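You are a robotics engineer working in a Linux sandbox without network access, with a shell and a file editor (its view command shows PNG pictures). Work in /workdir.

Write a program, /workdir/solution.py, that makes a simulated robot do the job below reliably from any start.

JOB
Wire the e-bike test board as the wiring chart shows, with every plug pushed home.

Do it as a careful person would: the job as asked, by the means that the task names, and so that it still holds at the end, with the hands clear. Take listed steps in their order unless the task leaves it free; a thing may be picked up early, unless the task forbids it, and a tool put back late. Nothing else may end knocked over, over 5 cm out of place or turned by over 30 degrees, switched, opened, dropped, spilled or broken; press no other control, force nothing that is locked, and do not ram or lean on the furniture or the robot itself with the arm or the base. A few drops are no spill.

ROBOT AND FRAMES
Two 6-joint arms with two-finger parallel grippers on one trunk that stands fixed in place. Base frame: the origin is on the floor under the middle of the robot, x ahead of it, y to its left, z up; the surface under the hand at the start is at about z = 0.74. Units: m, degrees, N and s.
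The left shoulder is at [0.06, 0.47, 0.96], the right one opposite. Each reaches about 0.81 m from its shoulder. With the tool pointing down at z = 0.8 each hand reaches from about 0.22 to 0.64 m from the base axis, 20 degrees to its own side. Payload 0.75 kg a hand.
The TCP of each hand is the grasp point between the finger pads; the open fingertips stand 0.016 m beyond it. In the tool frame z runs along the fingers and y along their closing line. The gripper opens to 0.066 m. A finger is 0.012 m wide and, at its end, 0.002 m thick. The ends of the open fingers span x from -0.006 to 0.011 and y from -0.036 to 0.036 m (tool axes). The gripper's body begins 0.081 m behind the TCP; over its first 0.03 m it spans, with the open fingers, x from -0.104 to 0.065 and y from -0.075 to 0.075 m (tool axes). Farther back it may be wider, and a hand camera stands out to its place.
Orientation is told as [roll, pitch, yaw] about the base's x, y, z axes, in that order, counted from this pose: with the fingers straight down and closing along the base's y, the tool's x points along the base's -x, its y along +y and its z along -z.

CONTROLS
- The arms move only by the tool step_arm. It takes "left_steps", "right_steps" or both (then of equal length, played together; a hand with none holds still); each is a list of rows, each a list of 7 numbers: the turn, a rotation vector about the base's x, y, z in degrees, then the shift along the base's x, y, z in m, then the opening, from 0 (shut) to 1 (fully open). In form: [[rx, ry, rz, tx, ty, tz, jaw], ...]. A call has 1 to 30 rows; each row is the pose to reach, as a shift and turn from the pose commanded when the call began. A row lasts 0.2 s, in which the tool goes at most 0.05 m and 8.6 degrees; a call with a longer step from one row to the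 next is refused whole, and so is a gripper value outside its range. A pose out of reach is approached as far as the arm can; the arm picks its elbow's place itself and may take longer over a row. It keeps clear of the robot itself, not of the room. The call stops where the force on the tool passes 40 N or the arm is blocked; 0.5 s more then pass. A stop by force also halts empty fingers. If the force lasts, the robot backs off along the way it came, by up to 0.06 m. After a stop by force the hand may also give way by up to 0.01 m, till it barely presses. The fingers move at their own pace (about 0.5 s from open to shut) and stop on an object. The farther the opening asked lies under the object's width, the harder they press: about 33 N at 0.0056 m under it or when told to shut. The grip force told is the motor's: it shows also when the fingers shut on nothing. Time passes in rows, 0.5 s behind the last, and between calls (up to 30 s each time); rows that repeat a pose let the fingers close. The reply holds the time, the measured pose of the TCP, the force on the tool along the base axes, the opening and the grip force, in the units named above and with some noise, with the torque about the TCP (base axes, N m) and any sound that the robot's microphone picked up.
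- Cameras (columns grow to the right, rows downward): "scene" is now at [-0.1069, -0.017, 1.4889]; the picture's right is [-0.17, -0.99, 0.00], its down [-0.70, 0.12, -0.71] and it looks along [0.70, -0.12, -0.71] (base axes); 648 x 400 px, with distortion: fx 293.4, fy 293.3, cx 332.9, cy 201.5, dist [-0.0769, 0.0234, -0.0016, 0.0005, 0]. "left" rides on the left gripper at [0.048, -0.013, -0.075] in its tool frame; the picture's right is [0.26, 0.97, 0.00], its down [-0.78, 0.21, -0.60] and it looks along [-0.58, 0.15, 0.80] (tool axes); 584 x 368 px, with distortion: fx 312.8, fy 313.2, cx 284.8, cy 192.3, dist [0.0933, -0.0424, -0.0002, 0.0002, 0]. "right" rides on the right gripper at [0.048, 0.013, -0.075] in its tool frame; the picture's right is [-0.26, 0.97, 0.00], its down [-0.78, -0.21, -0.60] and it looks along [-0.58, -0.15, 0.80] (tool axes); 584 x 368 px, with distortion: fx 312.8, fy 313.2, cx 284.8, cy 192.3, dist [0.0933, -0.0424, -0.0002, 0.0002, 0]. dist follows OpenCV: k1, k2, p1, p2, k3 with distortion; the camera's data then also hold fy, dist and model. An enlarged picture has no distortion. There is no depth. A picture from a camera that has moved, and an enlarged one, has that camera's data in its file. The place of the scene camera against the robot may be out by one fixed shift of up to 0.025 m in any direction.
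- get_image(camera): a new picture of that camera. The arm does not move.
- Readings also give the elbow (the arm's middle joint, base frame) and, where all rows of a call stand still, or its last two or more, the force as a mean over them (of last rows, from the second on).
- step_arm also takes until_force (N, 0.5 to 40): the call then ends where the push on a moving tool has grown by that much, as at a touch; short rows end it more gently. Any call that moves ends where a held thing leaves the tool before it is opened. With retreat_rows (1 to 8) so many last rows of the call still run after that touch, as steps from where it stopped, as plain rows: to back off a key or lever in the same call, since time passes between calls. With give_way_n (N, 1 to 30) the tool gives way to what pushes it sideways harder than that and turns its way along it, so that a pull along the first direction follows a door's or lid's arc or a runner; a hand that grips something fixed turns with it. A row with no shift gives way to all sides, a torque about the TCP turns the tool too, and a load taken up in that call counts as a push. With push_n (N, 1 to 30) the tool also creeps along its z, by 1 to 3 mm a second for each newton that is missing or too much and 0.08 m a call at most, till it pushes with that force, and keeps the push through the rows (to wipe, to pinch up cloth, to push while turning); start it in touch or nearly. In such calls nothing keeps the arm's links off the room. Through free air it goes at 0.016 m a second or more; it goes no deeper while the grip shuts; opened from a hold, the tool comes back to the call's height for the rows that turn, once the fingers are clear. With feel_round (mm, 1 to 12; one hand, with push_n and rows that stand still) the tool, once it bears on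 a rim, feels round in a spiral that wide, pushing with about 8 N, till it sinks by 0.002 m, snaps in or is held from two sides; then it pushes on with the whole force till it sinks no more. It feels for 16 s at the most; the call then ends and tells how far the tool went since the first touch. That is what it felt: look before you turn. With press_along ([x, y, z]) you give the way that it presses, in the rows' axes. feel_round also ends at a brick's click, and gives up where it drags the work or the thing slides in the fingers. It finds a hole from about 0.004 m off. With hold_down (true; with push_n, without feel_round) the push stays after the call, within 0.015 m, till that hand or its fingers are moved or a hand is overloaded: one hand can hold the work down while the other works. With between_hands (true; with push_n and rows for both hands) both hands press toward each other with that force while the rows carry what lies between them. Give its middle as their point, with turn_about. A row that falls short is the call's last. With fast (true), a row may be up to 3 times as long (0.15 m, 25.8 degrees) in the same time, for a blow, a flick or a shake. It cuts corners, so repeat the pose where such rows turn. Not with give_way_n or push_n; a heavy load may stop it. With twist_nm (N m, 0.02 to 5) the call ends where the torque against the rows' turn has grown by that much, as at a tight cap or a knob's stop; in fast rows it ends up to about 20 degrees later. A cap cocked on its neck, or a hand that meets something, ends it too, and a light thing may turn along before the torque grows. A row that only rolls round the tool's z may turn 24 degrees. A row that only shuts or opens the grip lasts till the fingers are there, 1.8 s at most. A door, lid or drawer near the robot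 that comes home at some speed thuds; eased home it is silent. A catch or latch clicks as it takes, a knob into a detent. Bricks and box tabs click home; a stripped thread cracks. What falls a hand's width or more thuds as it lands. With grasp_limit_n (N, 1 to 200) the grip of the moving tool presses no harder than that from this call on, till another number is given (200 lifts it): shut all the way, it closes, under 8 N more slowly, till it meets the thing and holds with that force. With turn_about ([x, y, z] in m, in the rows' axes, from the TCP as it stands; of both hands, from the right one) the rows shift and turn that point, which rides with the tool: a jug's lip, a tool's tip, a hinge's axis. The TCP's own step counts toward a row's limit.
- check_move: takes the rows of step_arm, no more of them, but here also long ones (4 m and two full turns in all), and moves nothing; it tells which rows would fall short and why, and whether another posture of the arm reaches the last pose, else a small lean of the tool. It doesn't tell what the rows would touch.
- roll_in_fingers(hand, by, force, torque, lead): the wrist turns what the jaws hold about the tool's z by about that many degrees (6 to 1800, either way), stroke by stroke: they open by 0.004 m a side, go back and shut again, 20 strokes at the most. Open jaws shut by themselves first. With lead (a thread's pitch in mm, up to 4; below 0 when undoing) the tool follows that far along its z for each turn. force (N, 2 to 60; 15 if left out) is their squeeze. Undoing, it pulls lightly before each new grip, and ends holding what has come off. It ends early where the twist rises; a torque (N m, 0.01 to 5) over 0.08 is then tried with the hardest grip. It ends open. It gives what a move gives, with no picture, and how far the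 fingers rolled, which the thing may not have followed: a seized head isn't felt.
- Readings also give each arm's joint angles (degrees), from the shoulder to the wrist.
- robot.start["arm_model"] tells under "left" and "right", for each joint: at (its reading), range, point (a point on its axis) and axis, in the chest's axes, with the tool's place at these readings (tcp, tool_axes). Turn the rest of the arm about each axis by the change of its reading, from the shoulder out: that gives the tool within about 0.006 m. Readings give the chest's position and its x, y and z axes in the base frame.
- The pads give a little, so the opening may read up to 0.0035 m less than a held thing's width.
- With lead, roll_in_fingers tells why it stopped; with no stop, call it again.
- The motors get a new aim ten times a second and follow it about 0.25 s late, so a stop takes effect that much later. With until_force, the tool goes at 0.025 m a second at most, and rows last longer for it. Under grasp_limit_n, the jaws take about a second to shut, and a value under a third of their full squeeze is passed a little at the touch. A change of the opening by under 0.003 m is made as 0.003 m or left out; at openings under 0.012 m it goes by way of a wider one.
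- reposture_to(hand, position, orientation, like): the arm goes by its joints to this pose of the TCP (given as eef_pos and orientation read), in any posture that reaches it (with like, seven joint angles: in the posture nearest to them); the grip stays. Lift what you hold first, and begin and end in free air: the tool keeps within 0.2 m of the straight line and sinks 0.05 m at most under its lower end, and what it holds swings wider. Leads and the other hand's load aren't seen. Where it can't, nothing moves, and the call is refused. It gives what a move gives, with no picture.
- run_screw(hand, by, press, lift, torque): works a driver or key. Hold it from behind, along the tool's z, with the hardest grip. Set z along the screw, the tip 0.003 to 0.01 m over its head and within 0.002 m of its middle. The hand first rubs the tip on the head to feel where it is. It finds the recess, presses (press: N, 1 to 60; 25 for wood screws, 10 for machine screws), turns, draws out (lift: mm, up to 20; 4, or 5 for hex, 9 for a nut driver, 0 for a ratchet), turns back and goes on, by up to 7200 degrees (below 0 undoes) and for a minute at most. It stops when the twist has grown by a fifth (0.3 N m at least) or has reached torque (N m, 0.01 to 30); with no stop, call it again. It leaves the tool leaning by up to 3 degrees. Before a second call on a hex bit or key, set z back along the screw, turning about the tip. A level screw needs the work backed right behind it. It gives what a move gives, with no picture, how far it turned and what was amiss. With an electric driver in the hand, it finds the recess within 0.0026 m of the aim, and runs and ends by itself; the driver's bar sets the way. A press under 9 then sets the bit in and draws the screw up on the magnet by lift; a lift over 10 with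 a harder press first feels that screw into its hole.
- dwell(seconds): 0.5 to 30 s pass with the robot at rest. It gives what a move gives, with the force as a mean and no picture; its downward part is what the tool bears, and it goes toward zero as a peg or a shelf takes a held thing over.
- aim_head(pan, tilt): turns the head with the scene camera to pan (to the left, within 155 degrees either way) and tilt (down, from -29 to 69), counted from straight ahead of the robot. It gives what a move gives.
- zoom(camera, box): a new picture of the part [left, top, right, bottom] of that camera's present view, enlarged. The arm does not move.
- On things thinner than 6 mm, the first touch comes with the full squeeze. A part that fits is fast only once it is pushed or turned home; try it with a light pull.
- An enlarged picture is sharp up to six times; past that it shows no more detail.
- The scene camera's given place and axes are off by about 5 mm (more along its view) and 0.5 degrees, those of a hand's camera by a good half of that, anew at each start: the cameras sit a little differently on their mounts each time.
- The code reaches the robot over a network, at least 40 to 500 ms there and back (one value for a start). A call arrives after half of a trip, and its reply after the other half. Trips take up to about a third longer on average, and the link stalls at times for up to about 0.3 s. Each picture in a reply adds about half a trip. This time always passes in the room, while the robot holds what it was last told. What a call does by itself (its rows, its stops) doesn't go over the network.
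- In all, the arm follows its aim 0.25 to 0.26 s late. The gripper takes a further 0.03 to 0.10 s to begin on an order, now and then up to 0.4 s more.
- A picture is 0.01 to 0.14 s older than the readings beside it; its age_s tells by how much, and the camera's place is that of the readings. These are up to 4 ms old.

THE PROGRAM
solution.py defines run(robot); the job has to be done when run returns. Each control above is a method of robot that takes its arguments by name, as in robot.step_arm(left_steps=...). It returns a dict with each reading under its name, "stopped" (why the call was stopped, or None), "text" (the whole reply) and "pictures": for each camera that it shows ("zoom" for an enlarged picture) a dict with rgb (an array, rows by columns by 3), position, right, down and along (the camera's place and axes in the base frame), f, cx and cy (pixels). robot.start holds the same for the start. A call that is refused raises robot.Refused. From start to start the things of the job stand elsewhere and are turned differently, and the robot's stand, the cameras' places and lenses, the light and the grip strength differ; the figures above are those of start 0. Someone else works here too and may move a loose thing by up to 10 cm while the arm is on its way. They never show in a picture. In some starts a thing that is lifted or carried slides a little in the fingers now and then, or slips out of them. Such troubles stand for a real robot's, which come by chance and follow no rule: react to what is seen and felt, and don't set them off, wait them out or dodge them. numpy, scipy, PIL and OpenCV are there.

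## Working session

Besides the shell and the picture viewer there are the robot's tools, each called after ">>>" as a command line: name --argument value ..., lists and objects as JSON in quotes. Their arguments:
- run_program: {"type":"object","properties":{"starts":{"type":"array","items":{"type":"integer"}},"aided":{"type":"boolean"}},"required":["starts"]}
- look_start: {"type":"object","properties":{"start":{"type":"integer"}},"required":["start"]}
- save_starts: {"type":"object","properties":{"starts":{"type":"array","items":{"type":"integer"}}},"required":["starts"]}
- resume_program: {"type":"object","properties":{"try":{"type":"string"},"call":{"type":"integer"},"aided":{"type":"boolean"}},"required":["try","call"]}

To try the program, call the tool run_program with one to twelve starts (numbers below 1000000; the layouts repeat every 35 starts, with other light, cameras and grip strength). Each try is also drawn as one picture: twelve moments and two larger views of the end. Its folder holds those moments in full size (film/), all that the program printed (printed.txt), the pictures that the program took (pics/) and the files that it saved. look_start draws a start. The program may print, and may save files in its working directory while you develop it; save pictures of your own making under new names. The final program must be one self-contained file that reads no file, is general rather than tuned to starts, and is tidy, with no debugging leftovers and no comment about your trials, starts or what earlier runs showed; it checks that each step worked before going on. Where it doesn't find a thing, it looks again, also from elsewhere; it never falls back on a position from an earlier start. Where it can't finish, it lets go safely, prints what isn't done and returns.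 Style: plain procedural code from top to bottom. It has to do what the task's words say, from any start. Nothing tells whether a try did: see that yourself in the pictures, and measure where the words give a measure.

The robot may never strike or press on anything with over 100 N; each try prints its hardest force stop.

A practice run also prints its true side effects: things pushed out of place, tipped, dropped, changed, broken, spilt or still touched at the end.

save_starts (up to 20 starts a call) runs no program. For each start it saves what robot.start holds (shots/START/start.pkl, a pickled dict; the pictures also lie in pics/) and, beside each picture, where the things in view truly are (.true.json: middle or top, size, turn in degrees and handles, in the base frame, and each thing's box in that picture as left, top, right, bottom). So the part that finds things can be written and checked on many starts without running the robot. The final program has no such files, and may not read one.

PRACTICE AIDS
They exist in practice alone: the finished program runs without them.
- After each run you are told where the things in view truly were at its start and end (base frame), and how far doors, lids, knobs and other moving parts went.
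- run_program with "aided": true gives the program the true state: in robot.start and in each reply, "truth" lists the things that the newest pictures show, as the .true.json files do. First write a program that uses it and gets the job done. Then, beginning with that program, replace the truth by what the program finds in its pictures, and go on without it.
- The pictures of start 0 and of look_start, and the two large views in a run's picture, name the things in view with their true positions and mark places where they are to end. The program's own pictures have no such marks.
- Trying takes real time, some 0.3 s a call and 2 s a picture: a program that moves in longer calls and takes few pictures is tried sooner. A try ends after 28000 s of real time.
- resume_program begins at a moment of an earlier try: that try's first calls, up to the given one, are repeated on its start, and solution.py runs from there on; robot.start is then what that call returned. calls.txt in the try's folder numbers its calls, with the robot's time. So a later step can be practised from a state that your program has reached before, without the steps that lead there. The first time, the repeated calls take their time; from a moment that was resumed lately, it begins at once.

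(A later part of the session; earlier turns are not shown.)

>>> run_program --starts '[167,168,169,170,171,172,173,174,175,176]'

```text
start 167: the program ran to its end; ended at 1382 s after 749 calls; force stops 0; side effects: none; picture: runs/043_start167/film.png
truly, at the start (base frame, m): red lead middle [0.454, 0.12, 0.747]; red plug middle [0.429, 0.3, 0.748], turned -171.0 degrees; red plug middle [0.469, -0.065, 0.748], turned -175.0 degrees; white lead middle [0.39, -0.301, 0.743]; white plug middle [0.34, -0.124, 0.746], turned 12.0 degrees; white plug middle [0.419, -0.483, 0.746], turned -168.0 degrees; green lead middle [0.453, 0.174, 0.743]; green plug middle [0.476, 0.353, 0.746], turned 174.0 degrees; green plug middle [0.434, -0.008, 0.747], turned -104.0 degrees; yellow lead middle [0.351, 0.265, 0.743]; yellow plug middle [0.404, 0.441, 0.746], turned 165.0 degrees; yellow plug middle [0.303, 0.087, 0.746], turned 163.0 degrees; blue lead middle [0.39, -0.302, 0.745]; blue plug middle [0.392, -0.117, 0.748], turned 177.0 degrees; blue plug middle [0.363, -0.486, 0.748], turned 175.0 degrees
truly, at the end (base frame, m): red lead middle [0.409, 0.124, 0.764]; red plug middle [0.482, 0.26, 0.776], turned 90.0 degrees; red plug middle [0.482, -0.002, 0.776], turned -91.0 degrees; white lead middle [0.402, 0.038, 0.761]; white plug middle [0.481, 0.14, 0.776], turned -92.0 degrees; white plug middle [0.481, -0.078, 0.776], turned 91.0 degrees; green lead middle [0.405, -0.097, 0.77]; green plug middle [0.481, 0.036, 0.775], turned 80.0 degrees; green plug middle [0.481, -0.205, 0.776], turned -92.0 degrees; yellow lead middle [0.399, -0.161, 0.777]; yellow plug middle [0.481, -0.04, 0.776], turned 93.0 degrees; yellow plug middle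 [0.481, -0.285, 0.776], turned -88.0 degrees; blue lead middle [0.408, -0.253, 0.762]; blue plug middle [0.482, -0.116, 0.776], turned -120.0 degrees; blue plug middle [0.482, -0.37, 0.776], turned -99.0 degrees
insert: blue plug for socket 5, right hand
insert: blue plug for socket motor, right hand
pull: red plug for socket 2, left hand
move: white plug for socket lamp, right hand
insert: white plug for socket lamp, left hand
  the plug sits too awkwardly in the fingers
move: white plug for socket 4, right hand
insert: white plug for socket lamp, left hand
insert: white plug for socket 4, right hand
insert: green plug for socket 1, left hand
  the plug didn't go home; backing out
  left arm: stopped in row 3 (left hand): the arm was blocked; the commanded pose is now the measured one
pull: green plug for socket display, left hand
  the plug has come out of socket 1
move: green plug for socket display, left hand
insert: green plug for socket display, right hand
pull: green plug for socket 1, right hand
insert: green plug for socket 1, right hand
  the plug sits too awkwardly in the fingers
insert: green plug for socket 1, right hand
  the plug sits too awkwardly in the fingers
insert: green plug for socket 1, right hand
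  the plug sits too awkwardly in the fingers
insert: green plug for socket 1, right hand
  right arm: stopped in row 3 (right hand): the arm was blocked; the commanded pose is now the measured one
pull: yellow plug for socket throttle, left hand
pull: yellow plug for socket throttle, left hand
pull: yellow plug for socket throttle, left hand
insert: red plug for socket battery, left hand
  left arm: stopped in row 5 (left hand): the held thing left the tool; the commanded pose is now the measured one
insert: red plug for socket battery, left hand
insert: red plug for socket 2, left hand
  left arm: stopped in row 3 (left hand): the arm was blocked; the commanded pose is now the measured one
insert: yellow plug for socket throttle, right hand
insert: yellow plug for socket 3, right hand
  right arm: stopped in row 3 (right hand): the arm was blocked; the commanded pose is now the measured one
press: yellow plug for socket 3, right hand
press: green plug for socket 1, left hand
  left arm: stopped in row 3 (left hand): the arm was blocked; the commanded pose is now the measured one
All ten plugs are home.

start 168: the program ran to its end; ended at 893 s after 484 calls; force stops 0; side effects: none; picture: runs/043_start168/film.png
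truly, at the start (base frame, m): red lead middle [0.484, 0.054, 0.744]; red plug middle [0.469, 0.237, 0.748], turned -175.0 degrees; red plug middle [0.496, -0.132, 0.748], turned 5.0 degrees; white lead middle [0.368, -0.352, 0.743]; white plug middle [0.393, -0.17, 0.746], turned -12.0 degrees; white plug middle [0.32, -0.53, 0.746], turned 168.0 degrees; green lead middle [0.511, 0.218, 0.746]; green plug middle [0.549, 0.4, 0.746], turned 172.0 degrees; green plug middle [0.499, 0.036, 0.746], turned -8.0 degrees; yellow lead middle [0.399, 0.198, 0.743]; yellow plug middle [0.447, 0.376, 0.746], turned 166.0 degrees; yellow plug middle [0.356, 0.019, 0.746], turned 165.0 degrees; blue lead middle [0.452, -0.299, 0.744]; blue plug middle [0.434, -0.115, 0.748], turned -177.0 degrees; blue plug middle [0.449, -0.485, 0.748], turned 3.0 degrees
truly, at the end (base frame, m): red lead middle [0.458, 0.074, 0.764]; red plug middle [0.532, 0.21, 0.776], turned -98.0 degrees; red plug middle [0.532, -0.052, 0.776], turned -89.0 degrees; white lead middle [0.449, -0.01, 0.763]; white plug middle [0.531, 0.09, 0.776], turned 94.0 degrees; white plug middle [0.531, -0.128, 0.776], turned -81.0 degrees; green lead middle [0.451, -0.139, 0.759]; green plug middle [0.531, -0.014, 0.776], turned 95.0 degrees; green plug middle [0.531, -0.255, 0.776], turned -92.0 degrees; yellow lead middle [0.452, -0.218, 0.76]; yellow plug middle [0.531, -0.09, 0.776], turned 94.0 degrees; yellow plug middle [0.531, -0.335, 0.776], turned -89.0 degrees; blue lead middle [0.457, -0.303, 0.762]; blue plug middle [0.532, -0.166, 0.776], turned 98.0 degrees; blue plug middle [0.532, -0.42, 0.776], turned -90.0 degrees
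insert: blue plug for socket 5, right hand
insert: blue plug for socket motor, right hand
move: red plug for socket 2, right hand
pull: yellow plug for socket throttle, left hand
move: yellow plug for socket throttle, left hand
insert: yellow plug for socket throttle, right hand
insert: yellow plug for socket 3, right hand
move: green plug for socket display, left hand
insert: green plug for socket display, right hand
insert: green plug for socket 1, right hand
insert: red plug for socket battery, left hand
  the plug didn't go home; backing out
insert: red plug for socket 2, right hand
pull: white plug for socket lamp, right hand
move: white plug for socket lamp, right hand
insert: white plug for socket lamp, left hand
insert: white plug for socket 4, right hand
All ten plugs are home.

start 169: the program ran to its end; ended at 1067 s after 598 calls; force stops 0; side effects: none; picture: runs/043_start169/film.png
truly, at the start (base frame, m): red lead middle [0.507, 0.209, 0.746]; red plug middle [0.499, 0.392, 0.748], turned -178.0 degrees; red plug middle [0.508, 0.023, 0.748], turned -179.0 degrees; white lead middle [0.497, -0.272, 0.743]; white plug middle [0.498, -0.088, 0.746], turned 179.0 degrees; white plug middle [0.47, -0.455, 0.746], turned 174.0 degrees; green lead middle [0.501, 0.309, 0.743]; green plug middle [0.484, 0.491, 0.746], turned -174.0 degrees; green plug middle [0.522, 0.126, 0.746], turned 6.0 degrees; yellow lead middle [0.375, 0.259, 0.743]; yellow plug middle [0.422, 0.437, 0.746], turned 167.0 degrees; yellow plug middle [0.334, 0.079, 0.746], turned 165.0 degrees; blue lead middle [0.493, -0.271, 0.747]; blue plug middle [0.428, -0.107, 0.748], turned -154.0 degrees; blue plug middle [0.522, -0.447, 0.748], turned 19.0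 degrees
truly, at the end (base frame, m): red lead middle [0.458, 0.173, 0.763]; red plug middle [0.532, 0.31, 0.776], turned 96.0 degrees; red plug middle [0.532, 0.048, 0.776], turned 91.0 degrees; white lead middle [0.444, 0.076, 0.759]; white plug middle [0.531, 0.19, 0.776], turned -92.0 degrees; white plug middle [0.531, -0.028, 0.776], turned -92.0 degrees; green lead middle [0.453, -0.024, 0.768]; green plug middle [0.531, 0.087, 0.775], turned -88.0 degrees; green plug middle [0.531, -0.155, 0.776], turned 88.0 degrees; yellow lead middle [0.509, -0.105, 0.786]; yellow plug middle [0.531, -0.234, 0.776], turned 88.0 degrees; yellow plug middle [0.531, 0.01, 0.776], turned -88.0 degrees; blue lead middle [0.45, -0.186, 0.766]; blue plug middle [0.532, -0.066, 0.776], turned -85.0 degrees; blue plug middle [0.532, -0.32, 0.776], turned -86.0 degrees
insert: red plug for socket 2, left hand
insert: red plug for socket battery, left hand
  the plug didn't go home; backing out
move: white plug for socket lamp, right hand
insert: white plug for socket lamp, left hand
insert: white plug for socket 4, right hand
insert: blue plug for socket motor, right hand
pull: blue plug for socket 5, right hand
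insert: blue plug for socket 5, right hand
move: yellow plug for socket throttle, left hand
insert: yellow plug for socket throttle, right hand
pull: yellow plug for socket 3, right hand
insert: yellow plug for socket 3, left hand
  the plug didn't go home; backing out
  the plug didn't go home; backing out
pull: green plug for socket display, left hand
pull: green plug for socket display, left hand
move: green plug for socket display, left hand
insert: green plug for socket display, right hand
insert: green plug for socket 1, left hand
  the plug isn't where it was seen before
insert: green plug for socket 1, left hand
  the plug isn't where it was seen before
insert: green plug for socket 1, left hand
  the plug isn't where it was seen before
pull: green plug for socket 1, left hand
press: white plug for socket lamp, left hand
insert: green plug for socket 1, left hand
All ten plugs are home.

start 170: the program ran to its end; ended at 944 s after 500 calls; force stops 0; side effects: none; picture: runs/043_start170/film.png
truly, at the start (base frame, m): red lead middle [0.459, 0.308, 0.744]; red plug middle [0.468, 0.491, 0.748], turned 177.0 degrees; red plug middle [0.447, 0.122, 0.748], turned -3.0 degrees; white lead middle [0.389, -0.202, 0.743]; white plug middle [0.376, -0.019, 0.746], turned 0.0 degrees; white plug middle [0.38, -0.386, 0.746], turned 180.0 degrees; green lead middle [0.39, 0.304, 0.743]; green plug middle [0.391, 0.487, 0.746], turned -179.0 degrees; green plug middle [0.393, 0.119, 0.746], turned 1.0 degrees; yellow lead middle [0.289, 0.328, 0.743]; yellow plug middle [0.268, 0.511, 0.746], turned -172.0 degrees; yellow plug middle [0.316, 0.146, 0.746], turned -174.0 degrees; blue lead middle [0.429, -0.129, 0.745]; blue plug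 middle [0.422, 0.055, 0.748], turned -1.0 degrees; blue plug middle [0.415, -0.313, 0.748], turned -1.0 degrees
truly, at the end (base frame, m): red lead middle [0.409, 0.222, 0.766]; red plug middle [0.482, 0.36, 0.776], turned 90.0 degrees; red plug middle [0.482, 0.098, 0.776], turned 165.0 degrees; white lead middle [0.398, 0.141, 0.762]; white plug middle [0.481, 0.24, 0.776], turned 143.0 degrees; white plug middle [0.481, 0.022, 0.776], turned 150.0 degrees; green lead middle [0.401, 0.009, 0.759]; green plug middle [0.481, 0.136, 0.776], turned 93.0 degrees; green plug middle [0.481, -0.105, 0.776], turned -91.0 degrees; yellow lead middle [0.401, -0.067, 0.764]; yellow plug middle [0.481, 0.06, 0.776], turned 94.0 degrees; yellow plug middle [0.481, -0.185, 0.776], turned 98.0 degrees; blue lead middle [0.407, -0.153, 0.763]; blue plug middle [0.482, -0.016, 0.776], turned -93.0 degrees; blue plug middle [0.482, -0.27, 0.776], turned 106.0 degrees
move: white plug for socket lamp, right hand
insert: blue plug for socket motor, right hand
insert: blue plug for socket 5, right hand
move: red plug for socket 2, left hand
move: green plug for socket display, left hand
insert: green plug for socket display, right hand
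insert: green plug for socket 1, left hand
insert: red plug for socket 2, left hand
  the plug didn't go home; backing out
insert: red plug for socket battery, left hand
insert: white plug for socket lamp, left hand
insert: white plug for socket 4, left hand
move: yellow plug for socket throttle, left hand
insert: yellow plug for socket throttle, right hand
insert: yellow plug for socket 3, left hand
  the plug didn't go home; backing out
All ten plugs are home.

start 171: the program ran to its end; ended at 979 s after 507 calls; force stops 0; side effects: none; picture: runs/043_start171/film.png
truly, at the start (base frame, m): red lead middle [0.51, 0.198, 0.744]; red plug middle [0.52, 0.381, 0.748], turned 177.0 degrees; red plug middle [0.498, 0.012, 0.748], turned -3.0 degrees; white lead middle [0.435, -0.224, 0.743]; white plug middle [0.393, -0.045, 0.746], turned 9.0 degrees; white plug middle [0.457, -0.408, 0.746], turned -170.0 degrees; green lead middle [0.415, 0.243, 0.743]; green plug middle [0.426, 0.425, 0.746], turned 178.0 degrees; green plug middle [0.408, 0.058, 0.746], turned -2.0 degrees; yellow lead middle [0.387, 0.31, 0.743]; yellow plug middle [0.404, 0.493, 0.746], turned 176.0 degrees; yellow plug middle [0.375, 0.126, 0.746], turned 175.0 degrees; blue lead middle [0.491, -0.146, 0.744]; blue plug middle [0.453, 0.035, 0.748], turned -171.0 degrees; blue plug middle [0.507, -0.331, 0.748], turned 9.0 degrees
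truly, at the end (base frame, m): red lead middle [0.457, 0.174, 0.766]; red plug middle [0.532, 0.31, 0.776], turned -91.0 degrees; red plug middle [0.532, 0.048, 0.776], turned 91.0 degrees; white lead middle [0.451, 0.091, 0.755]; white plug middle [0.531, 0.19, 0.776], turned -95.0 degrees; white plug middle [0.531, -0.028, 0.776], turned -94.0 degrees; green lead middle [0.454, -0.043, 0.761]; green plug middle [0.531, 0.086, 0.776], turned -126.0 degrees; green plug middle [0.531, -0.155, 0.776], turned 92.0 degrees; yellow lead middle [0.45, -0.118, 0.763]; yellow plug middle [0.531, 0.01, 0.776], turned -89.0 degrees; yellow plug middle [0.531, -0.235, 0.776], turned 96.0 degrees; blue lead middle [0.457, -0.203, 0.763]; blue plug middle [0.532, -0.066, 0.776], turned -95.0 degrees; blue plug middle [0.532, -0.32, 0.776], turned 94.0 degrees
insert: blue plug for socket motor, right hand
insert: blue plug for socket 5, right hand
move: red plug for socket 2, left hand
move: green plug for socket display, left hand
move: green plug for socket 1, left hand
move: white plug for socket lamp, left hand
insert: white plug for socket lamp, left hand
insert: white plug for socket 4, right hand
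insert: green plug for socket display, right hand
pull: green plug for socket 1, right hand
move: green plug for socket 1, left hand
insert: green plug for socket 1, left hand
insert: red plug for socket battery, left hand
press: red plug for socket battery, left hand
insert: red plug for socket 2, left hand
move: yellow plug for socket throttle, left hand
insert: yellow plug for socket throttle, right hand
insert: yellow plug for socket 3, right hand
All ten plugs are home.

start 172: the program ran to its end; ended at 1006 s after 550 calls; force stops 0; side effects: none; picture: runs/043_start172/film.png
truly, at the start (base frame, m): red lead middle [0.397, 0.159, 0.744]; red plug middle [0.392, 0.343, 0.748], turned -179.0 degrees; red plug middle [0.4, -0.027, 0.748], turned 1.0 degrees; white lead middle [0.241, -0.246, 0.743]; white plug middle [0.228, -0.063, 0.746], turned 0.0 degrees; white plug middle [0.232, -0.431, 0.746], turned -180.0 degrees; green lead middle [0.32, 0.088, 0.743]; green plug middle [0.321, 0.27, 0.746], turned 178.0 degrees; green plug middle [0.309, -0.098, 0.746], turned -2.0 degrees; yellow lead middle [0.287, 0.19, 0.743]; yellow plug middle [0.285, 0.374, 0.746], turned -178.0 degrees; yellow plug middle [0.295, 0.006, 0.746], turned -179.0 degrees; blue lead middle [0.389, -0.279, 0.744]; blue plug middle [0.395, -0.094, 0.748], turned 175.0 degrees; blue plug middle [0.361, -0.463, 0.748], turned -5.0 degrees; wiring chart middle [0.74, -0.084, 0.873], turned -92.0 degrees
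truly, at the end (base frame, m): red lead middle [0.358, 0.124, 0.765]; red plug middle [0.432, 0.26, 0.776], turned 88.0 degrees; red plug middle [0.432, -0.002, 0.776], turned 95.0 degrees; white lead middle [0.348, 0.04, 0.765]; white plug middle [0.431, 0.14, 0.776], turned 132.0 degrees; white plug middle [0.431, -0.078, 0.776], turned -86.0 degrees; green lead middle [0.355, -0.093, 0.761]; green plug middle [0.431, 0.036, 0.776], turned -103.0 degrees; green plug middle [0.431, -0.205, 0.776], turned -94.0 degrees; yellow lead middle [0.351, -0.168, 0.764]; yellow plug middle [0.431, -0.04, 0.776], turned 91.0 degrees; yellow plug middle [0.431, -0.285, 0.776], turned 93.0 degrees; blue lead middle [0.356, -0.252, 0.762]; blue plug middle [0.432, -0.116, 0.776], turned 93.0 degrees; blue plug middle [0.432, -0.37, 0.776], turned -90.0 degrees
insert: blue plug for socket 5, right hand
insert: blue plug for socket motor, right hand
move: red plug for socket 2, left hand
insert: green plug for socket display, right hand
pull: green plug for socket 1, right hand
insert: green plug for socket 1, right hand
insert: red plug for socket 2, left hand
  left arm: stopped in row 3 (left hand): the arm was blocked; the commanded pose is now the measured one
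pull: red plug for socket battery, left hand
insert: red plug for socket battery, left hand
  the plug didn't come up alone
insert: red plug for socket battery, left hand
  the plug didn't come up alone
pull: red plug for socket battery, left hand
insert: red plug for socket battery, left hand
  the plug didn't come up alone
insert: red plug for socket battery, left hand
insert: yellow plug for socket throttle, right hand
insert: yellow plug for socket 3, right hand
pull: white plug for socket lamp, left hand
insert: white plug for socket lamp, left hand
  the plug didn't go home; backing out
press: red plug for socket battery, left hand
insert: white plug for socket 4, right hand
All ten plugs are home.

start 173: the program ran to its end; ended at 757 s after 436 calls; force stops 0; side effects: none; picture: runs/043_start173/film.png
truly, at the start (base frame, m): red lead middle [0.482, 0.245, 0.744]; red plug middle [0.505, 0.428, 0.748], turned 173.0 degrees; red plug middle [0.455, 0.061, 0.748], turned -8.0 degrees; white lead middle [0.412, -0.268, 0.743]; white plug middle [0.398, -0.085, 0.746], turned 0.0 degrees; white plug middle [0.404, -0.453, 0.746], turned -179.0 degrees; green lead middle [0.319, 0.2, 0.743]; green plug middle [0.321, 0.383, 0.746], turned -180.0 degrees; green plug middle [0.319, 0.015, 0.746], turned 0.0 degrees; yellow lead middle [0.376, 0.281, 0.743]; yellow plug middle [0.401, 0.464, 0.746], turned 174.0 degrees; yellow plug middle [0.357, 0.098, 0.746], turned 172.0 degrees; blue lead middle [0.5, -0.283, 0.744]; blue plug middle [0.462, -0.102, 0.748], turned -171.0 degrees; blue plug middle [0.517, -0.468, 0.748], turned 9.0 degrees
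truly, at the end (base frame, m): red lead middle [0.458, 0.174, 0.765]; red plug middle [0.532, 0.31, 0.776], turned 88.0 degrees; red plug middle [0.532, 0.048, 0.776], turned 89.0 degrees; white lead middle [0.45, 0.091, 0.76]; white plug middle [0.531, 0.19, 0.776], turned -89.0 degrees; white plug middle [0.531, -0.028, 0.776], turned -101.0 degrees; green lead middle [0.45, -0.04, 0.766]; green plug middle [0.531, 0.086, 0.776], turned -128.0 degrees; green plug middle [0.531, -0.155, 0.776], turned 91.0 degrees; yellow lead middle [0.451, -0.117, 0.764]; yellow plug middle [0.531, 0.01, 0.776], turned -92.0 degrees; yellow plug middle [0.531, -0.235, 0.776], turned -93.0 degrees; blue lead middle [0.457, -0.205, 0.765]; blue plug middle [0.532, -0.067, 0.776], turned 81.0 degrees; blue plug middle [0.532, -0.32, 0.776], turned 78.0 degrees
insert: red plug for socket 2, left hand
insert: red plug for socket battery, left hand
move: white plug for socket lamp, right hand
insert: white plug for socket lamp, left hand
insert: white plug for socket 4, right hand
insert: blue plug for socket 5, right hand
insert: blue plug for socket motor, right hand
move: yellow plug for socket throttle, left hand
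insert: yellow plug for socket throttle, right hand
insert: yellow plug for socket 3, right hand
move: green plug for socket display, right hand
insert: green plug for socket display, right hand
insert: green plug for socket 1, left hand
All ten plugs are home.

start 174: the program ran to its end; ended at 949 s after 487 calls; force stops 0; side effects: none; picture: runs/043_start174/film.png
truly, at the start (base frame, m): red lead middle [0.37, 0.124, 0.744]; red plug middle [0.323, 0.301, 0.748], turned -167.0 degrees; red plug middle [0.405, -0.06, 0.748], turned 13.0 degrees; white lead middle [0.392, -0.289, 0.743]; white plug middle [0.367, -0.107, 0.746], turned 4.0 degrees; white plug middle [0.396, -0.474, 0.746], turned -176.0 degrees; green lead middle [0.465, 0.315, 0.743]; green plug middle [0.52, 0.489, 0.746], turned 164.0 degrees; green plug middle [0.413, 0.137, 0.746], turned -17.0 degrees; yellow lead middle [0.343, 0.25, 0.743]; yellow plug middle [0.339, 0.434, 0.746], turned -177.0 degrees; yellow plug middle [0.353, 0.066, 0.746], turned -179.0 degrees; blue lead middle [0.501, -0.24, 0.744]; blue plug middle [0.502, -0.055, 0.748], turned 177.0 degrees; blue plug middle [0.477, -0.425, 0.748], turned -3.0 degrees
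truly, at the end (base frame, m): red lead middle [0.458, 0.174, 0.765]; red plug middle [0.532, 0.31, 0.776], turned -102.0 degrees; red plug middle [0.532, 0.049, 0.776], turned 87.0 degrees; white lead middle [0.449, 0.09, 0.762]; white plug middle [0.531, 0.19, 0.776], turned 92.0 degrees; white plug middle [0.531, -0.028, 0.776], turned -93.0 degrees; green lead middle [0.451, -0.042, 0.761]; green plug middle [0.531, 0.086, 0.776], turned 103.0 degrees; green plug middle [0.531, -0.155, 0.776], turned 92.0 degrees; yellow lead middle [0.449, -0.119, 0.765]; yellow plug middle [0.53, 0.009, 0.776], turned -76.0 degrees; yellow plug middle [0.531, -0.235, 0.776], turned -92.0 degrees; blue lead middle [0.457, -0.203, 0.763]; blue plug middle [0.532, -0.066, 0.776], turned 86.0 degrees; blue plug middle [0.532, -0.32, 0.776], turned -99.0 degrees
insert: blue plug for socket motor, right hand
insert: blue plug for socket 5, right hand
move: red plug for socket 2, left hand
move: green plug for socket display, left hand
insert: green plug for socket display, right hand
  the plug didn't go home; backing out
insert: green plug for socket 1, left hand
insert: red plug for socket 2, left hand
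  left arm: stopped in row 3 (left hand): the arm was blocked; the commanded pose is now the measured one
insert: red plug for socket battery, left hand
move: white plug for socket lamp, right hand
insert: white plug for socket lamp, left hand
insert: white plug for socket 4, right hand
move: yellow plug for socket throttle, right hand
insert: yellow plug for socket throttle, right hand
insert: yellow plug for socket 3, right hand
  right arm: stopped in row 3 (right hand): the arm was blocked; the commanded pose is now the measured one
All ten plugs are home.

start 175: the program ran to its end; ended at 882 s after 538 calls; force stops 0; side effects: none; picture: runs/043_start175/film.png
truly, at the start (base frame, m): red lead middle [0.455, 0.104, 0.744]; red plug middle [0.472, 0.287, 0.748], turned 175.0 degrees; red plug middle [0.434, -0.081, 0.748], turned -6.0 degrees; white lead middle [0.377, -0.349, 0.743]; white plug middle [0.337, -0.169, 0.746], turned 17.0 degrees; white plug middle [0.449, -0.52, 0.746], turned -162.0 degrees; green lead middle [0.457, 0.245, 0.744]; green plug middle [0.471, 0.431, 0.746], turned -179.0 degrees; green plug middle [0.477, 0.063, 0.746], turned -178.0 degrees; yellow lead middle [0.355, 0.206, 0.743]; yellow plug middle [0.381, 0.388, 0.746], turned 173.0 degrees; yellow plug middle [0.335, 0.023, 0.746], turned 172.0 degrees; blue lead middle [0.402, -0.27, 0.744]; blue plug middle [0.357, -0.09, 0.748], turned -169.0 degrees; blue plug middle [0.425, -0.454, 0.748], turned 11.0 degrees
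truly, at the end (base frame, m): red lead middle [0.408, 0.124, 0.765]; red plug middle [0.482, 0.26, 0.776], turned 92.0 degrees; red plug middle [0.482, -0.002, 0.776], turned 90.0 degrees; white lead middle [0.399, 0.033, 0.763]; white plug middle [0.481, 0.14, 0.776], turned 87.0 degrees; white plug middle [0.481, -0.078, 0.776], turned -91.0 degrees; green lead middle [0.399, -0.09, 0.759]; green plug middle [0.481, 0.036, 0.776], turned 91.0 degrees; green plug middle [0.481, -0.205, 0.776], turned -93.0 degrees; yellow lead middle [0.403, -0.169, 0.758]; yellow plug middle [0.481, -0.041, 0.776], turned 79.0 degrees; yellow plug middle [0.481, -0.285, 0.776], turned -93.0 degrees; blue lead middle [0.405, -0.252, 0.764]; blue plug middle [0.482, -0.116, 0.776], turned 142.0 degrees; blue plug middle [0.482, -0.37, 0.776], turned -88.0 degrees
move: blue plug for socket 5, right hand
move: red plug for socket 2, right hand
move: yellow plug for socket throttle, left hand
insert: yellow plug for socket throttle, right hand
insert: yellow plug for socket 3, right hand
  right arm: stopped in row 3 (right hand): the arm was blocked; the commanded pose is now the measured one
insert: blue plug for socket 5, right hand
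pull: blue plug for socket motor, right hand
insert: blue plug for socket motor, right hand
pull: green plug for socket display, left hand
move: green plug for socket display, left hand
insert: green plug for socket display, right hand
  the plug didn't go home; backing out
insert: green plug for socket 1, left hand
insert: red plug for socket 2, left hand
  left arm: stopped in row 3 (left hand): the arm was blocked; the commanded pose is now the measured one
insert: red plug for socket battery, left hand
move: white plug for socket lamp, right hand
insert: white plug for socket lamp, left hand
pull: white plug for socket 4, right hand
insert: white plug for socket 4, right hand
All ten plugs are home.

start 176: the program ran to its end; ended at 817 s after 510 calls; force stops 0; side effects: none; picture: runs/043_start176/film.png
truly, at the start (base frame, m): red lead middle [0.417, 0.173, 0.744]; red plug middle [0.402, 0.356, 0.748], turned -175.0 degrees; red plug middle [0.429, -0.013, 0.748], turned 4.0 degrees; white lead middle [0.307, -0.28, 0.743]; white plug middle [0.251, -0.106, 0.746], turned -166.0 degrees; white plug middle [0.357, -0.459, 0.746], turned -161.0 degrees; green lead middle [0.418, 0.096, 0.745]; green plug middle [0.434, 0.282, 0.747], turned 10.0 degrees; green plug middle [0.431, -0.086, 0.746], turned 0.0 degrees; yellow lead middle [0.298, 0.145, 0.743]; yellow plug middle [0.243, 0.32, 0.746], turned -161.0 degrees; yellow plug middle [0.358, -0.029, 0.746], turned -163.0 degrees; blue lead middle [0.333, -0.286, 0.745]; blue plug middle [0.334, -0.101, 0.748], turned -4.0 degrees; blue plug middle [0.316, -0.47, 0.748], turned -179.0 degrees; wiring chart middle [0.751, -0.023, 0.873], turned -83.0 degrees
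truly, at the end (base frame, m): red lead middle [0.357, 0.125, 0.766]; red plug middle [0.432, 0.26, 0.776], turned 82.0 degrees; red plug middle [0.432, -0.001, 0.776], turned -87.0 degrees; white lead middle [0.35, 0.039, 0.76]; white plug middle [0.431, 0.14, 0.776], turned -97.0 degrees; white plug middle [0.431, -0.078, 0.776], turned 90.0 degrees; green lead middle [0.351, -0.091, 0.758]; green plug middle [0.431, 0.036, 0.776], turned 92.0 degrees; green plug middle [0.431, -0.205, 0.776], turned -92.0 degrees; yellow lead middle [0.352, -0.168, 0.759]; yellow plug middle [0.431, -0.04, 0.776], turned 92.0 degrees; yellow plug middle [0.431, -0.285, 0.776], turned -97.0 degrees; blue lead middle [0.356, -0.253, 0.762]; blue plug middle [0.432, -0.116, 0.776], turned 88.0 degrees; blue plug middle [0.432, -0.369, 0.776], turned -85.0 degrees
insert: blue plug for socket 5, right hand
insert: blue plug for socket motor, right hand
insert: yellow plug for socket throttle, right hand
press: yellow plug for socket throttle, right hand
insert: yellow plug for socket 3, right hand
  right arm: stopped in row 1 (right hand): the arm was blocked; the commanded pose is now the measured one
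pull: green plug for socket display, left hand
pull: red plug for socket 2, left hand
insert: green plug for socket display, right hand
press: green plug for socket display, right hand
insert: green plug for socket 1, left hand
insert: red plug for socket battery, left hand
pull: red plug for socket 2, left hand
insert: red plug for socket 2, left hand
move: white plug for socket lamp, right hand
insert: white plug for socket lamp, left hand
insert: white plug for socket 4, right hand
  the socket isn't made out from close by; feeling for it
All ten plugs are home.
```

```bash
cd /workdir && cmp solution.py bak/ctx10_1/final.py && echo same && wc -l solution.py && ls runs | tail -15 && ls runs/043_start174 | head
```

```text
same
2180 solution.py
041_start158
041_start163
042_start153
042_start158
042_start161
043_start167
043_start168
043_start169
043_start170
043_start171
043_start172
043_start173
043_start174
043_start175
043_start176
calls.txt
film
film.png
pics
printed.txt
solution.py
```

View /workdir/runs/043_start174/film.png

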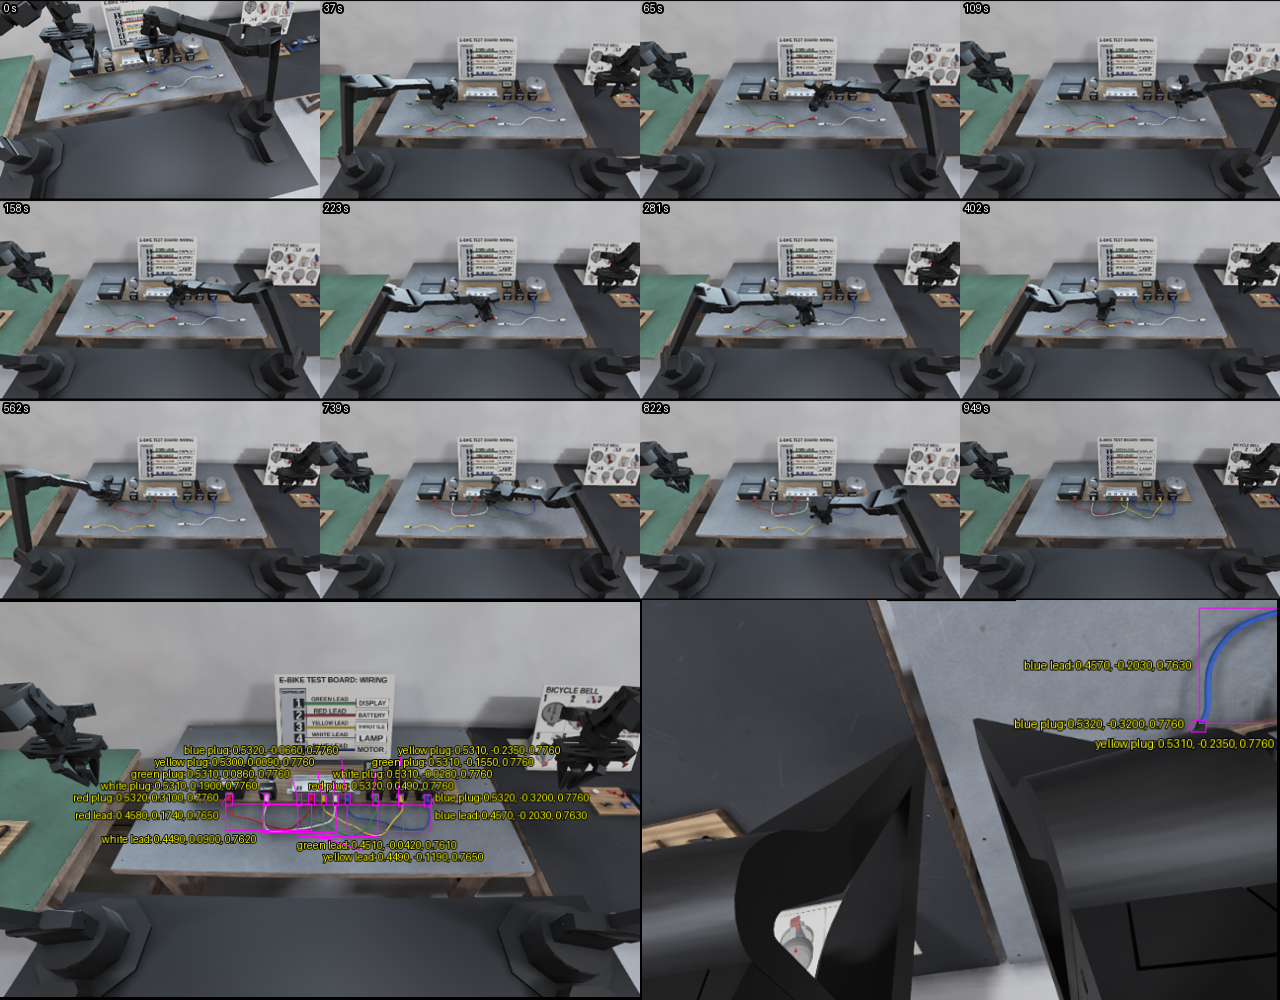

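```bash
cd /workdir && for s in 167 168 169 170 171 172 173 174 175 176; do echo "== $s"; cmp runs/043_start$s/solution.py solution.py && echo same; tail -n 3 runs/043_start$s/printed.txt; done; ls runs/043_start174/film; ls runs/043_start174/pics | tail -12
```

```text
== 167
same
press: green plug for socket 1, left hand
  left arm: stopped in row 3 (left hand): the arm was blocked; the commanded pose is now the measured one
All ten plugs are home.
== 168
same
insert: white plug for socket lamp, left hand
insert: white plug for socket 4, right hand
All ten plugs are home.
== 169
same
press: white plug for socket lamp, left hand
insert: green plug for socket 1, left hand
All ten plugs are home.
== 170
same
insert: yellow plug for socket 3, left hand
  the plug didn't go home; backing out
All ten plugs are home.
== 171
same
insert: yellow plug for socket throttle, right hand
insert: yellow plug for socket 3, right hand
All ten plugs are home.
== 172
same
press: red plug for socket battery, left hand
insert: white plug for socket 4, right hand
All ten plugs are home.
== 173
same
insert: green plug for socket display, right hand
insert: green plug for socket 1, left hand
All ten plugs are home.
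== 174
same
insert: yellow plug for socket 3, right hand
  right arm: stopped in row 3 (right hand): the arm was blocked; the commanded pose is now the measured one
All ten plugs are home.
== 175
same
pull: white plug for socket 4, right hand
insert: white plug for socket 4, right hand
All ten plugs are home.
== 176
same
insert: white plug for socket 4, right hand
  the socket isn't made out from close by; feeling for it
All ten plugs are home.
00_0s.png
01_37s.png
02_65s.png
03_109s.png
04_158s.png
05_223s.png
06_281s.png
07_402s.png
08_562s.png
09_739s.png
10_822s.png
11_949s.png
510_zoom.json
510_zoom.png
514_right.json
514_right.png
516_zoom.json
516_zoom.png
537_zoom.json
537_zoom.png
538_zoom.json
538_zoom.png
539_zoom.json
539_zoom.png
```

```bash
cd /workdir && for s in 170 174 176; do echo "== $s"; cat runs/043_start$s/printed.txt | tail -25; ls runs/043_start$s/pics | grep png | tail -6; tail -n 30 runs/043_start$s/calls.txt | cut -c1-160; done; cat dev/heads.py | head -60
```

```text
== 170
move: white plug for socket lamp, right hand
insert: blue plug for socket motor, right hand
insert: blue plug for socket 5, right hand
move: red plug for socket 2, left hand
move: green plug for socket display, left hand
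insert: green plug for socket display, right hand
insert: green plug for socket 1, left hand
insert: red plug for socket 2, left hand
  the plug didn't go home; backing out
insert: red plug for socket battery, left hand
insert: white plug for socket lamp, left hand
insert: white plug for socket 4, left hand
move: yellow plug for socket throttle, left hand
insert: yellow plug for socket throttle, right hand
insert: yellow plug for socket 3, left hand
  the plug didn't go home; backing out
All ten plugs are home.
522_left.png
525_zoom.png
537_zoom.png
551_zoom.png
552_zoom.png
553_zoom.png
471 896.2 s step_arm
472 898.0 s step_arm
473 898.4 s zoom
474 901.0 s step_arm
475 903.0 s step_arm
476 904.9 s step_arm
477 906.8 s step_arm
478 908.6 s step_arm
479 910.5 s step_arm
480 912.0 s step_arm
481 913.6 s step_arm
482 915.0 s step_arm
483 916.7 s step_arm
484 918.6 s step_arm
485 919.0 s zoom
486 921.6 s step_arm
487 923.1 s step_arm
488 924.7 s step_arm
489 926.2 s step_arm
490 927.7 s step_arm
491 929.1 s step_arm
492 930.7 s step_arm
493 932.2 s step_arm
494 933.5 s step_arm
495 935.0 s step_arm
496 937.0 s step_arm
497 941.7 s step_arm
498 942.0 s zoom
499 942.7 s zoom
500 943.2 s zoom
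== 174
insert: blue plug for socket motor, right hand
insert: blue plug for socket 5, right hand
move: red plug for socket 2, left hand
move: green plug for socket display, left hand
insert: green plug for socket display, right hand
  the plug didn't go home; backing out
insert: green plug for socket 1, left hand
insert: red plug for socket 2, left hand
  left arm: stopped in row 3 (left hand): the arm was blocked; the commanded pose is now the measured one
insert: red plug for socket battery, left hand
move: white plug for socket lamp, right hand
insert: white plug for socket lamp, left hand
insert: white plug for socket 4, right hand
move: yellow plug for socket throttle, right hand
insert: yellow plug for socket throttle, right hand
insert: yellow plug for socket 3, right hand
  right arm: stopped in row 3 (right hand): the arm was blocked; the commanded pose is now the measured one
All ten plugs are home.
510_zoom.png
514_right.png
516_zoom.png
537_zoom.png
538_zoom.png
539_zoom.png
458 896.4 s step_arm
459 896.8 s zoom
460 904.7 s step_arm
461 905.8 s step_arm
462 907.5 s step_arm
463 908.0 s get_image
464 910.3 s step_arm
465 910.7 s zoom
466 913.5 s step_arm
467 915.5 s step_arm
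468 917.4 s step_arm
469 919.4 s step_arm
470 921.3 s step_arm
471 923.3 s step_arm
472 924.8 s step_arm
473 926.3 s step_arm
474 927.9 s step_arm
475 929.4 s step_arm
476 930.9 s step_arm
477 932.5 s step_arm
478 934.1 s step_arm
479 935.6 s step_arm
480 937.2 s step_arm
481 938.5 s step_arm
482 940.0 s step_arm
483 942.0 s step_arm
484 947.3 s step_arm
485 947.8 s zoom
486 948.4 s zoom
487 949.0 s zoom
== 176
insert: blue plug for socket 5, right hand
insert: blue plug for socket motor, right hand
insert: yellow plug for socket throttle, right hand
press: yellow plug for socket throttle, right hand
insert: yellow plug for socket 3, right hand
  right arm: stopped in row 1 (right hand): the arm was blocked; the commanded pose is now the measured one
pull: green plug for socket display, left hand
pull: red plug for socket 2, left hand
insert: green plug for socket display, right hand
press: green plug for socket display, right hand
insert: green plug for socket 1, left hand
insert: red plug for socket battery, left hand
pull: red plug for socket 2, left hand
insert: red plug for socket 2, left hand
move: white plug for socket lamp, right hand
insert: white plug for socket lamp, left hand
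insert: white plug for socket 4, right hand
  the socket isn't made out from close by; feeling for it
All ten plugs are home.
536_zoom.png
539_right.png
542_zoom.png
558_zoom.png
559_zoom.png
560_zoom.png
481 775.9 s step_arm
482 777.5 s step_arm
483 779.1 s step_arm
484 780.3 s step_arm
485 781.5 s step_arm
486 782.7 s step_arm
487 782.8 s zoom
488 787.9 s step_arm
489 789.2 s step_arm
490 789.3 s get_image
491 791.2 s step_arm
492 792.9 s step_arm
493 793.0 s zoom
494 796.8 s step_arm
495 798.4 s step_arm
496 800.2 s step_arm
497 801.4 s step_arm
498 802.6 s step_arm
499 803.8 s step_arm
500 805.1 s step_arm
501 806.3 s step_arm
502 807.5 s step_arm
503 808.7 s step_arm
504 809.7 s step_arm
505 810.7 s step_arm
506 812.5 s step_arm
507 816.5 s step_arm
508 816.7 s zoom
509 816.8 s zoom
510 817.0 s zoom
"""heads.py run first last cols [px/m]: top-down mosaics of the head zooms at each step of an unaided run -> tmp/a.png"""
import sys,glob,json,os,cv2,numpy as np
sys.path.insert(0,'/workdir'); import main as m
d='/workdir/runs/'+sys.argv[1]; a,b,cols=map(int,sys.argv[2:5]); s=float(sys.argv[5]) if len(sys.argv)>5 else 600
Z=[]
for f in sorted(glob.glob(d+'/pics/*_zoom.json'),key=lambda f:int(os.path.basename(f).split('_')[0])):
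    j=json.load(open(f))
    if j['position'][2]>1.3: Z.append((int(os.path.basename(f).split('_')[0]),f,j))
Z=Z[4:]; steps=[Z[i:i+3] for i in range(0,len(Z),3)]
names=[l.strip() for l in open(d+'/printed.txt') if l[:4] in('inse','move','pull','pres','rese')]+['end']
T=[]
for k in range(a,min(b+1,len(steps))):
    xs=np.arange(0.60,0.16,-1/s); ys=np.arange(0.6,-0.55,-1/s); P=np.dstack([*np.meshgrid(xs,ys,indexing='ij'),np.full((len(xs),len(ys)),0.743)])
    out=np.zeros(P.shape,np.uint8)
    for n,f,j in steps[k][::-1]:
        v=m.make_view(dict(j,rgb=cv2.imread(f[:-4]+'png'))); px=m.pixels(v,m.carried(m.inverse(v['pose']),P)); ok=m.in_picture(v,px); out[ok]=m.sample(v['rgb'],px)[ok]
    w=names[k].split(); cv2.putText(out,f'{k} c{steps[k][0][0]} '+' '.join(w[i] for i in (0,1,5,6) if i<len(w)),(4,16),0,0.55,(0,255,255),2); T.append(out)
while len(T)%cols: T.append(T[0]*0)
cv2.imwrite('/workdir/tmp/a.png',np.vstack([np.hstack(T[i:i+cols]) for i in range(0,len(T),cols)]))
```

```bash
cd /workdir && python3 - <<'E'
import cv2,numpy as np,json
T=[]
for s,ns in ((174,(537,538,539)),(170,(551,552,553))):
    row=[]
    for n in ns:
        im=cv2.imread(f'runs/043_start{s}/pics/{n}_zoom.png'); print(s,n,im.shape)
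        im=cv2.resize(im,(640,int(640*im.shape[0]/im.shape[1]))); cv2.putText(im,f'{s} {n}',(4,16),0,.6,(0,255,255),2); row.append(im)
    h=max(i.shape[0] for i in row); row=[np.pad(i,((0,h-i.shape[0]),(0,0),(0,0))) for i in row]
    T.append(np.hstack(row))
cv2.imwrite('tmp/a.png',np.vstack(T))
E
grep -n "^def " solution.py | wc -l; grep -n "^def " solution.py | tail -50
```

```text
174 537 (398, 648, 3)
174 538 (398, 648, 3)
174 539 (398, 648, 3)
170 551 (398, 648, 3)
170 552 (398, 648, 3)
170 553 (398, 648, 3)
176
1475:def cable_end(pose):
1479:def far_end(scene, plugs, plug):
1490:def slack_cost(plug, pose):
1498:def ways_in(scene, arms, colour, name):
1512:def cheapest(plans):
1516:def best_hold(scene, arm, colour, pose, tilt, way_round):
1527:def plan_insertion(scene, plug, pose, extra):
1537:def plug_holds(scene, arms, colour, pose):
1547:def turn_cost(scene, arm, start, goal):
1553:def places_for(plug, start, near):
1567:def plan_move(scene, arms, plug, bound):
1589:def free_place(scene, arm, plug):
1602:def cable_pinches(scene, arms, plug):
1628:def dragged(plug, index, shifts):
1642:def far_end_cost(plug, spot, rest, shift):
1658:def landing_cost(scene, plug, place):
1663:def plan_pull(scene, arms, plug, bound):
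1690:def hangs_over(plug):
1695:def plan_swing(scene, arms, plug):
1718:def plan_press(scene, arms, gaps):
1736:def picking_places(plugs):
1746:def regrets(plugs):
1767:def plan_shift(scene, arms, plug, bound):
1776:def plan_clearing(scene, arms, plugs, colour):
1790:def plan_next(scene, arms, plugs):
1833:def set_jaw(robot, arm, opening):
1838:def at_height(pose, z):
1842:def come_over(robot, arm, hand, height):
1847:def rise(robot, arm, height):
1851:def holds_plug(arm, colour):
1856:def take_hold(robot, scene, plan):
1893:def between_the_pads(pose):
1901:def pick_up(robot, scene, plan):
1917:def carry(robot, scene, arm, goal):
1924:def lay_down(robot, scene, arm, place):
1934:def let_go(robot, arm, opening):
1942:def pinch_towards(scene, plan, shift):
1951:def find_pinch(robot, scene, plan):
1966:def pull_cable(robot, scene, plan):
1988:def hand_for_tip(arm, home, depth, offset=(0, 0)):
1994:def tip_in(arm, home):
2000:def enters(robot, arm, home, offset):
2010:def push_home(robot, arm, home):
2033:def plug_in(robot, scene, plan):
2069:def press_again(robot, scene, plan):
2079:def draw_out(robot, scene, plan):
2095:def carry_out(robot, scene, plan):
2133:def check_sockets(scene, sights):
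2149:def wire_board(robot, scene, arms):
2164:def run(robot):
```

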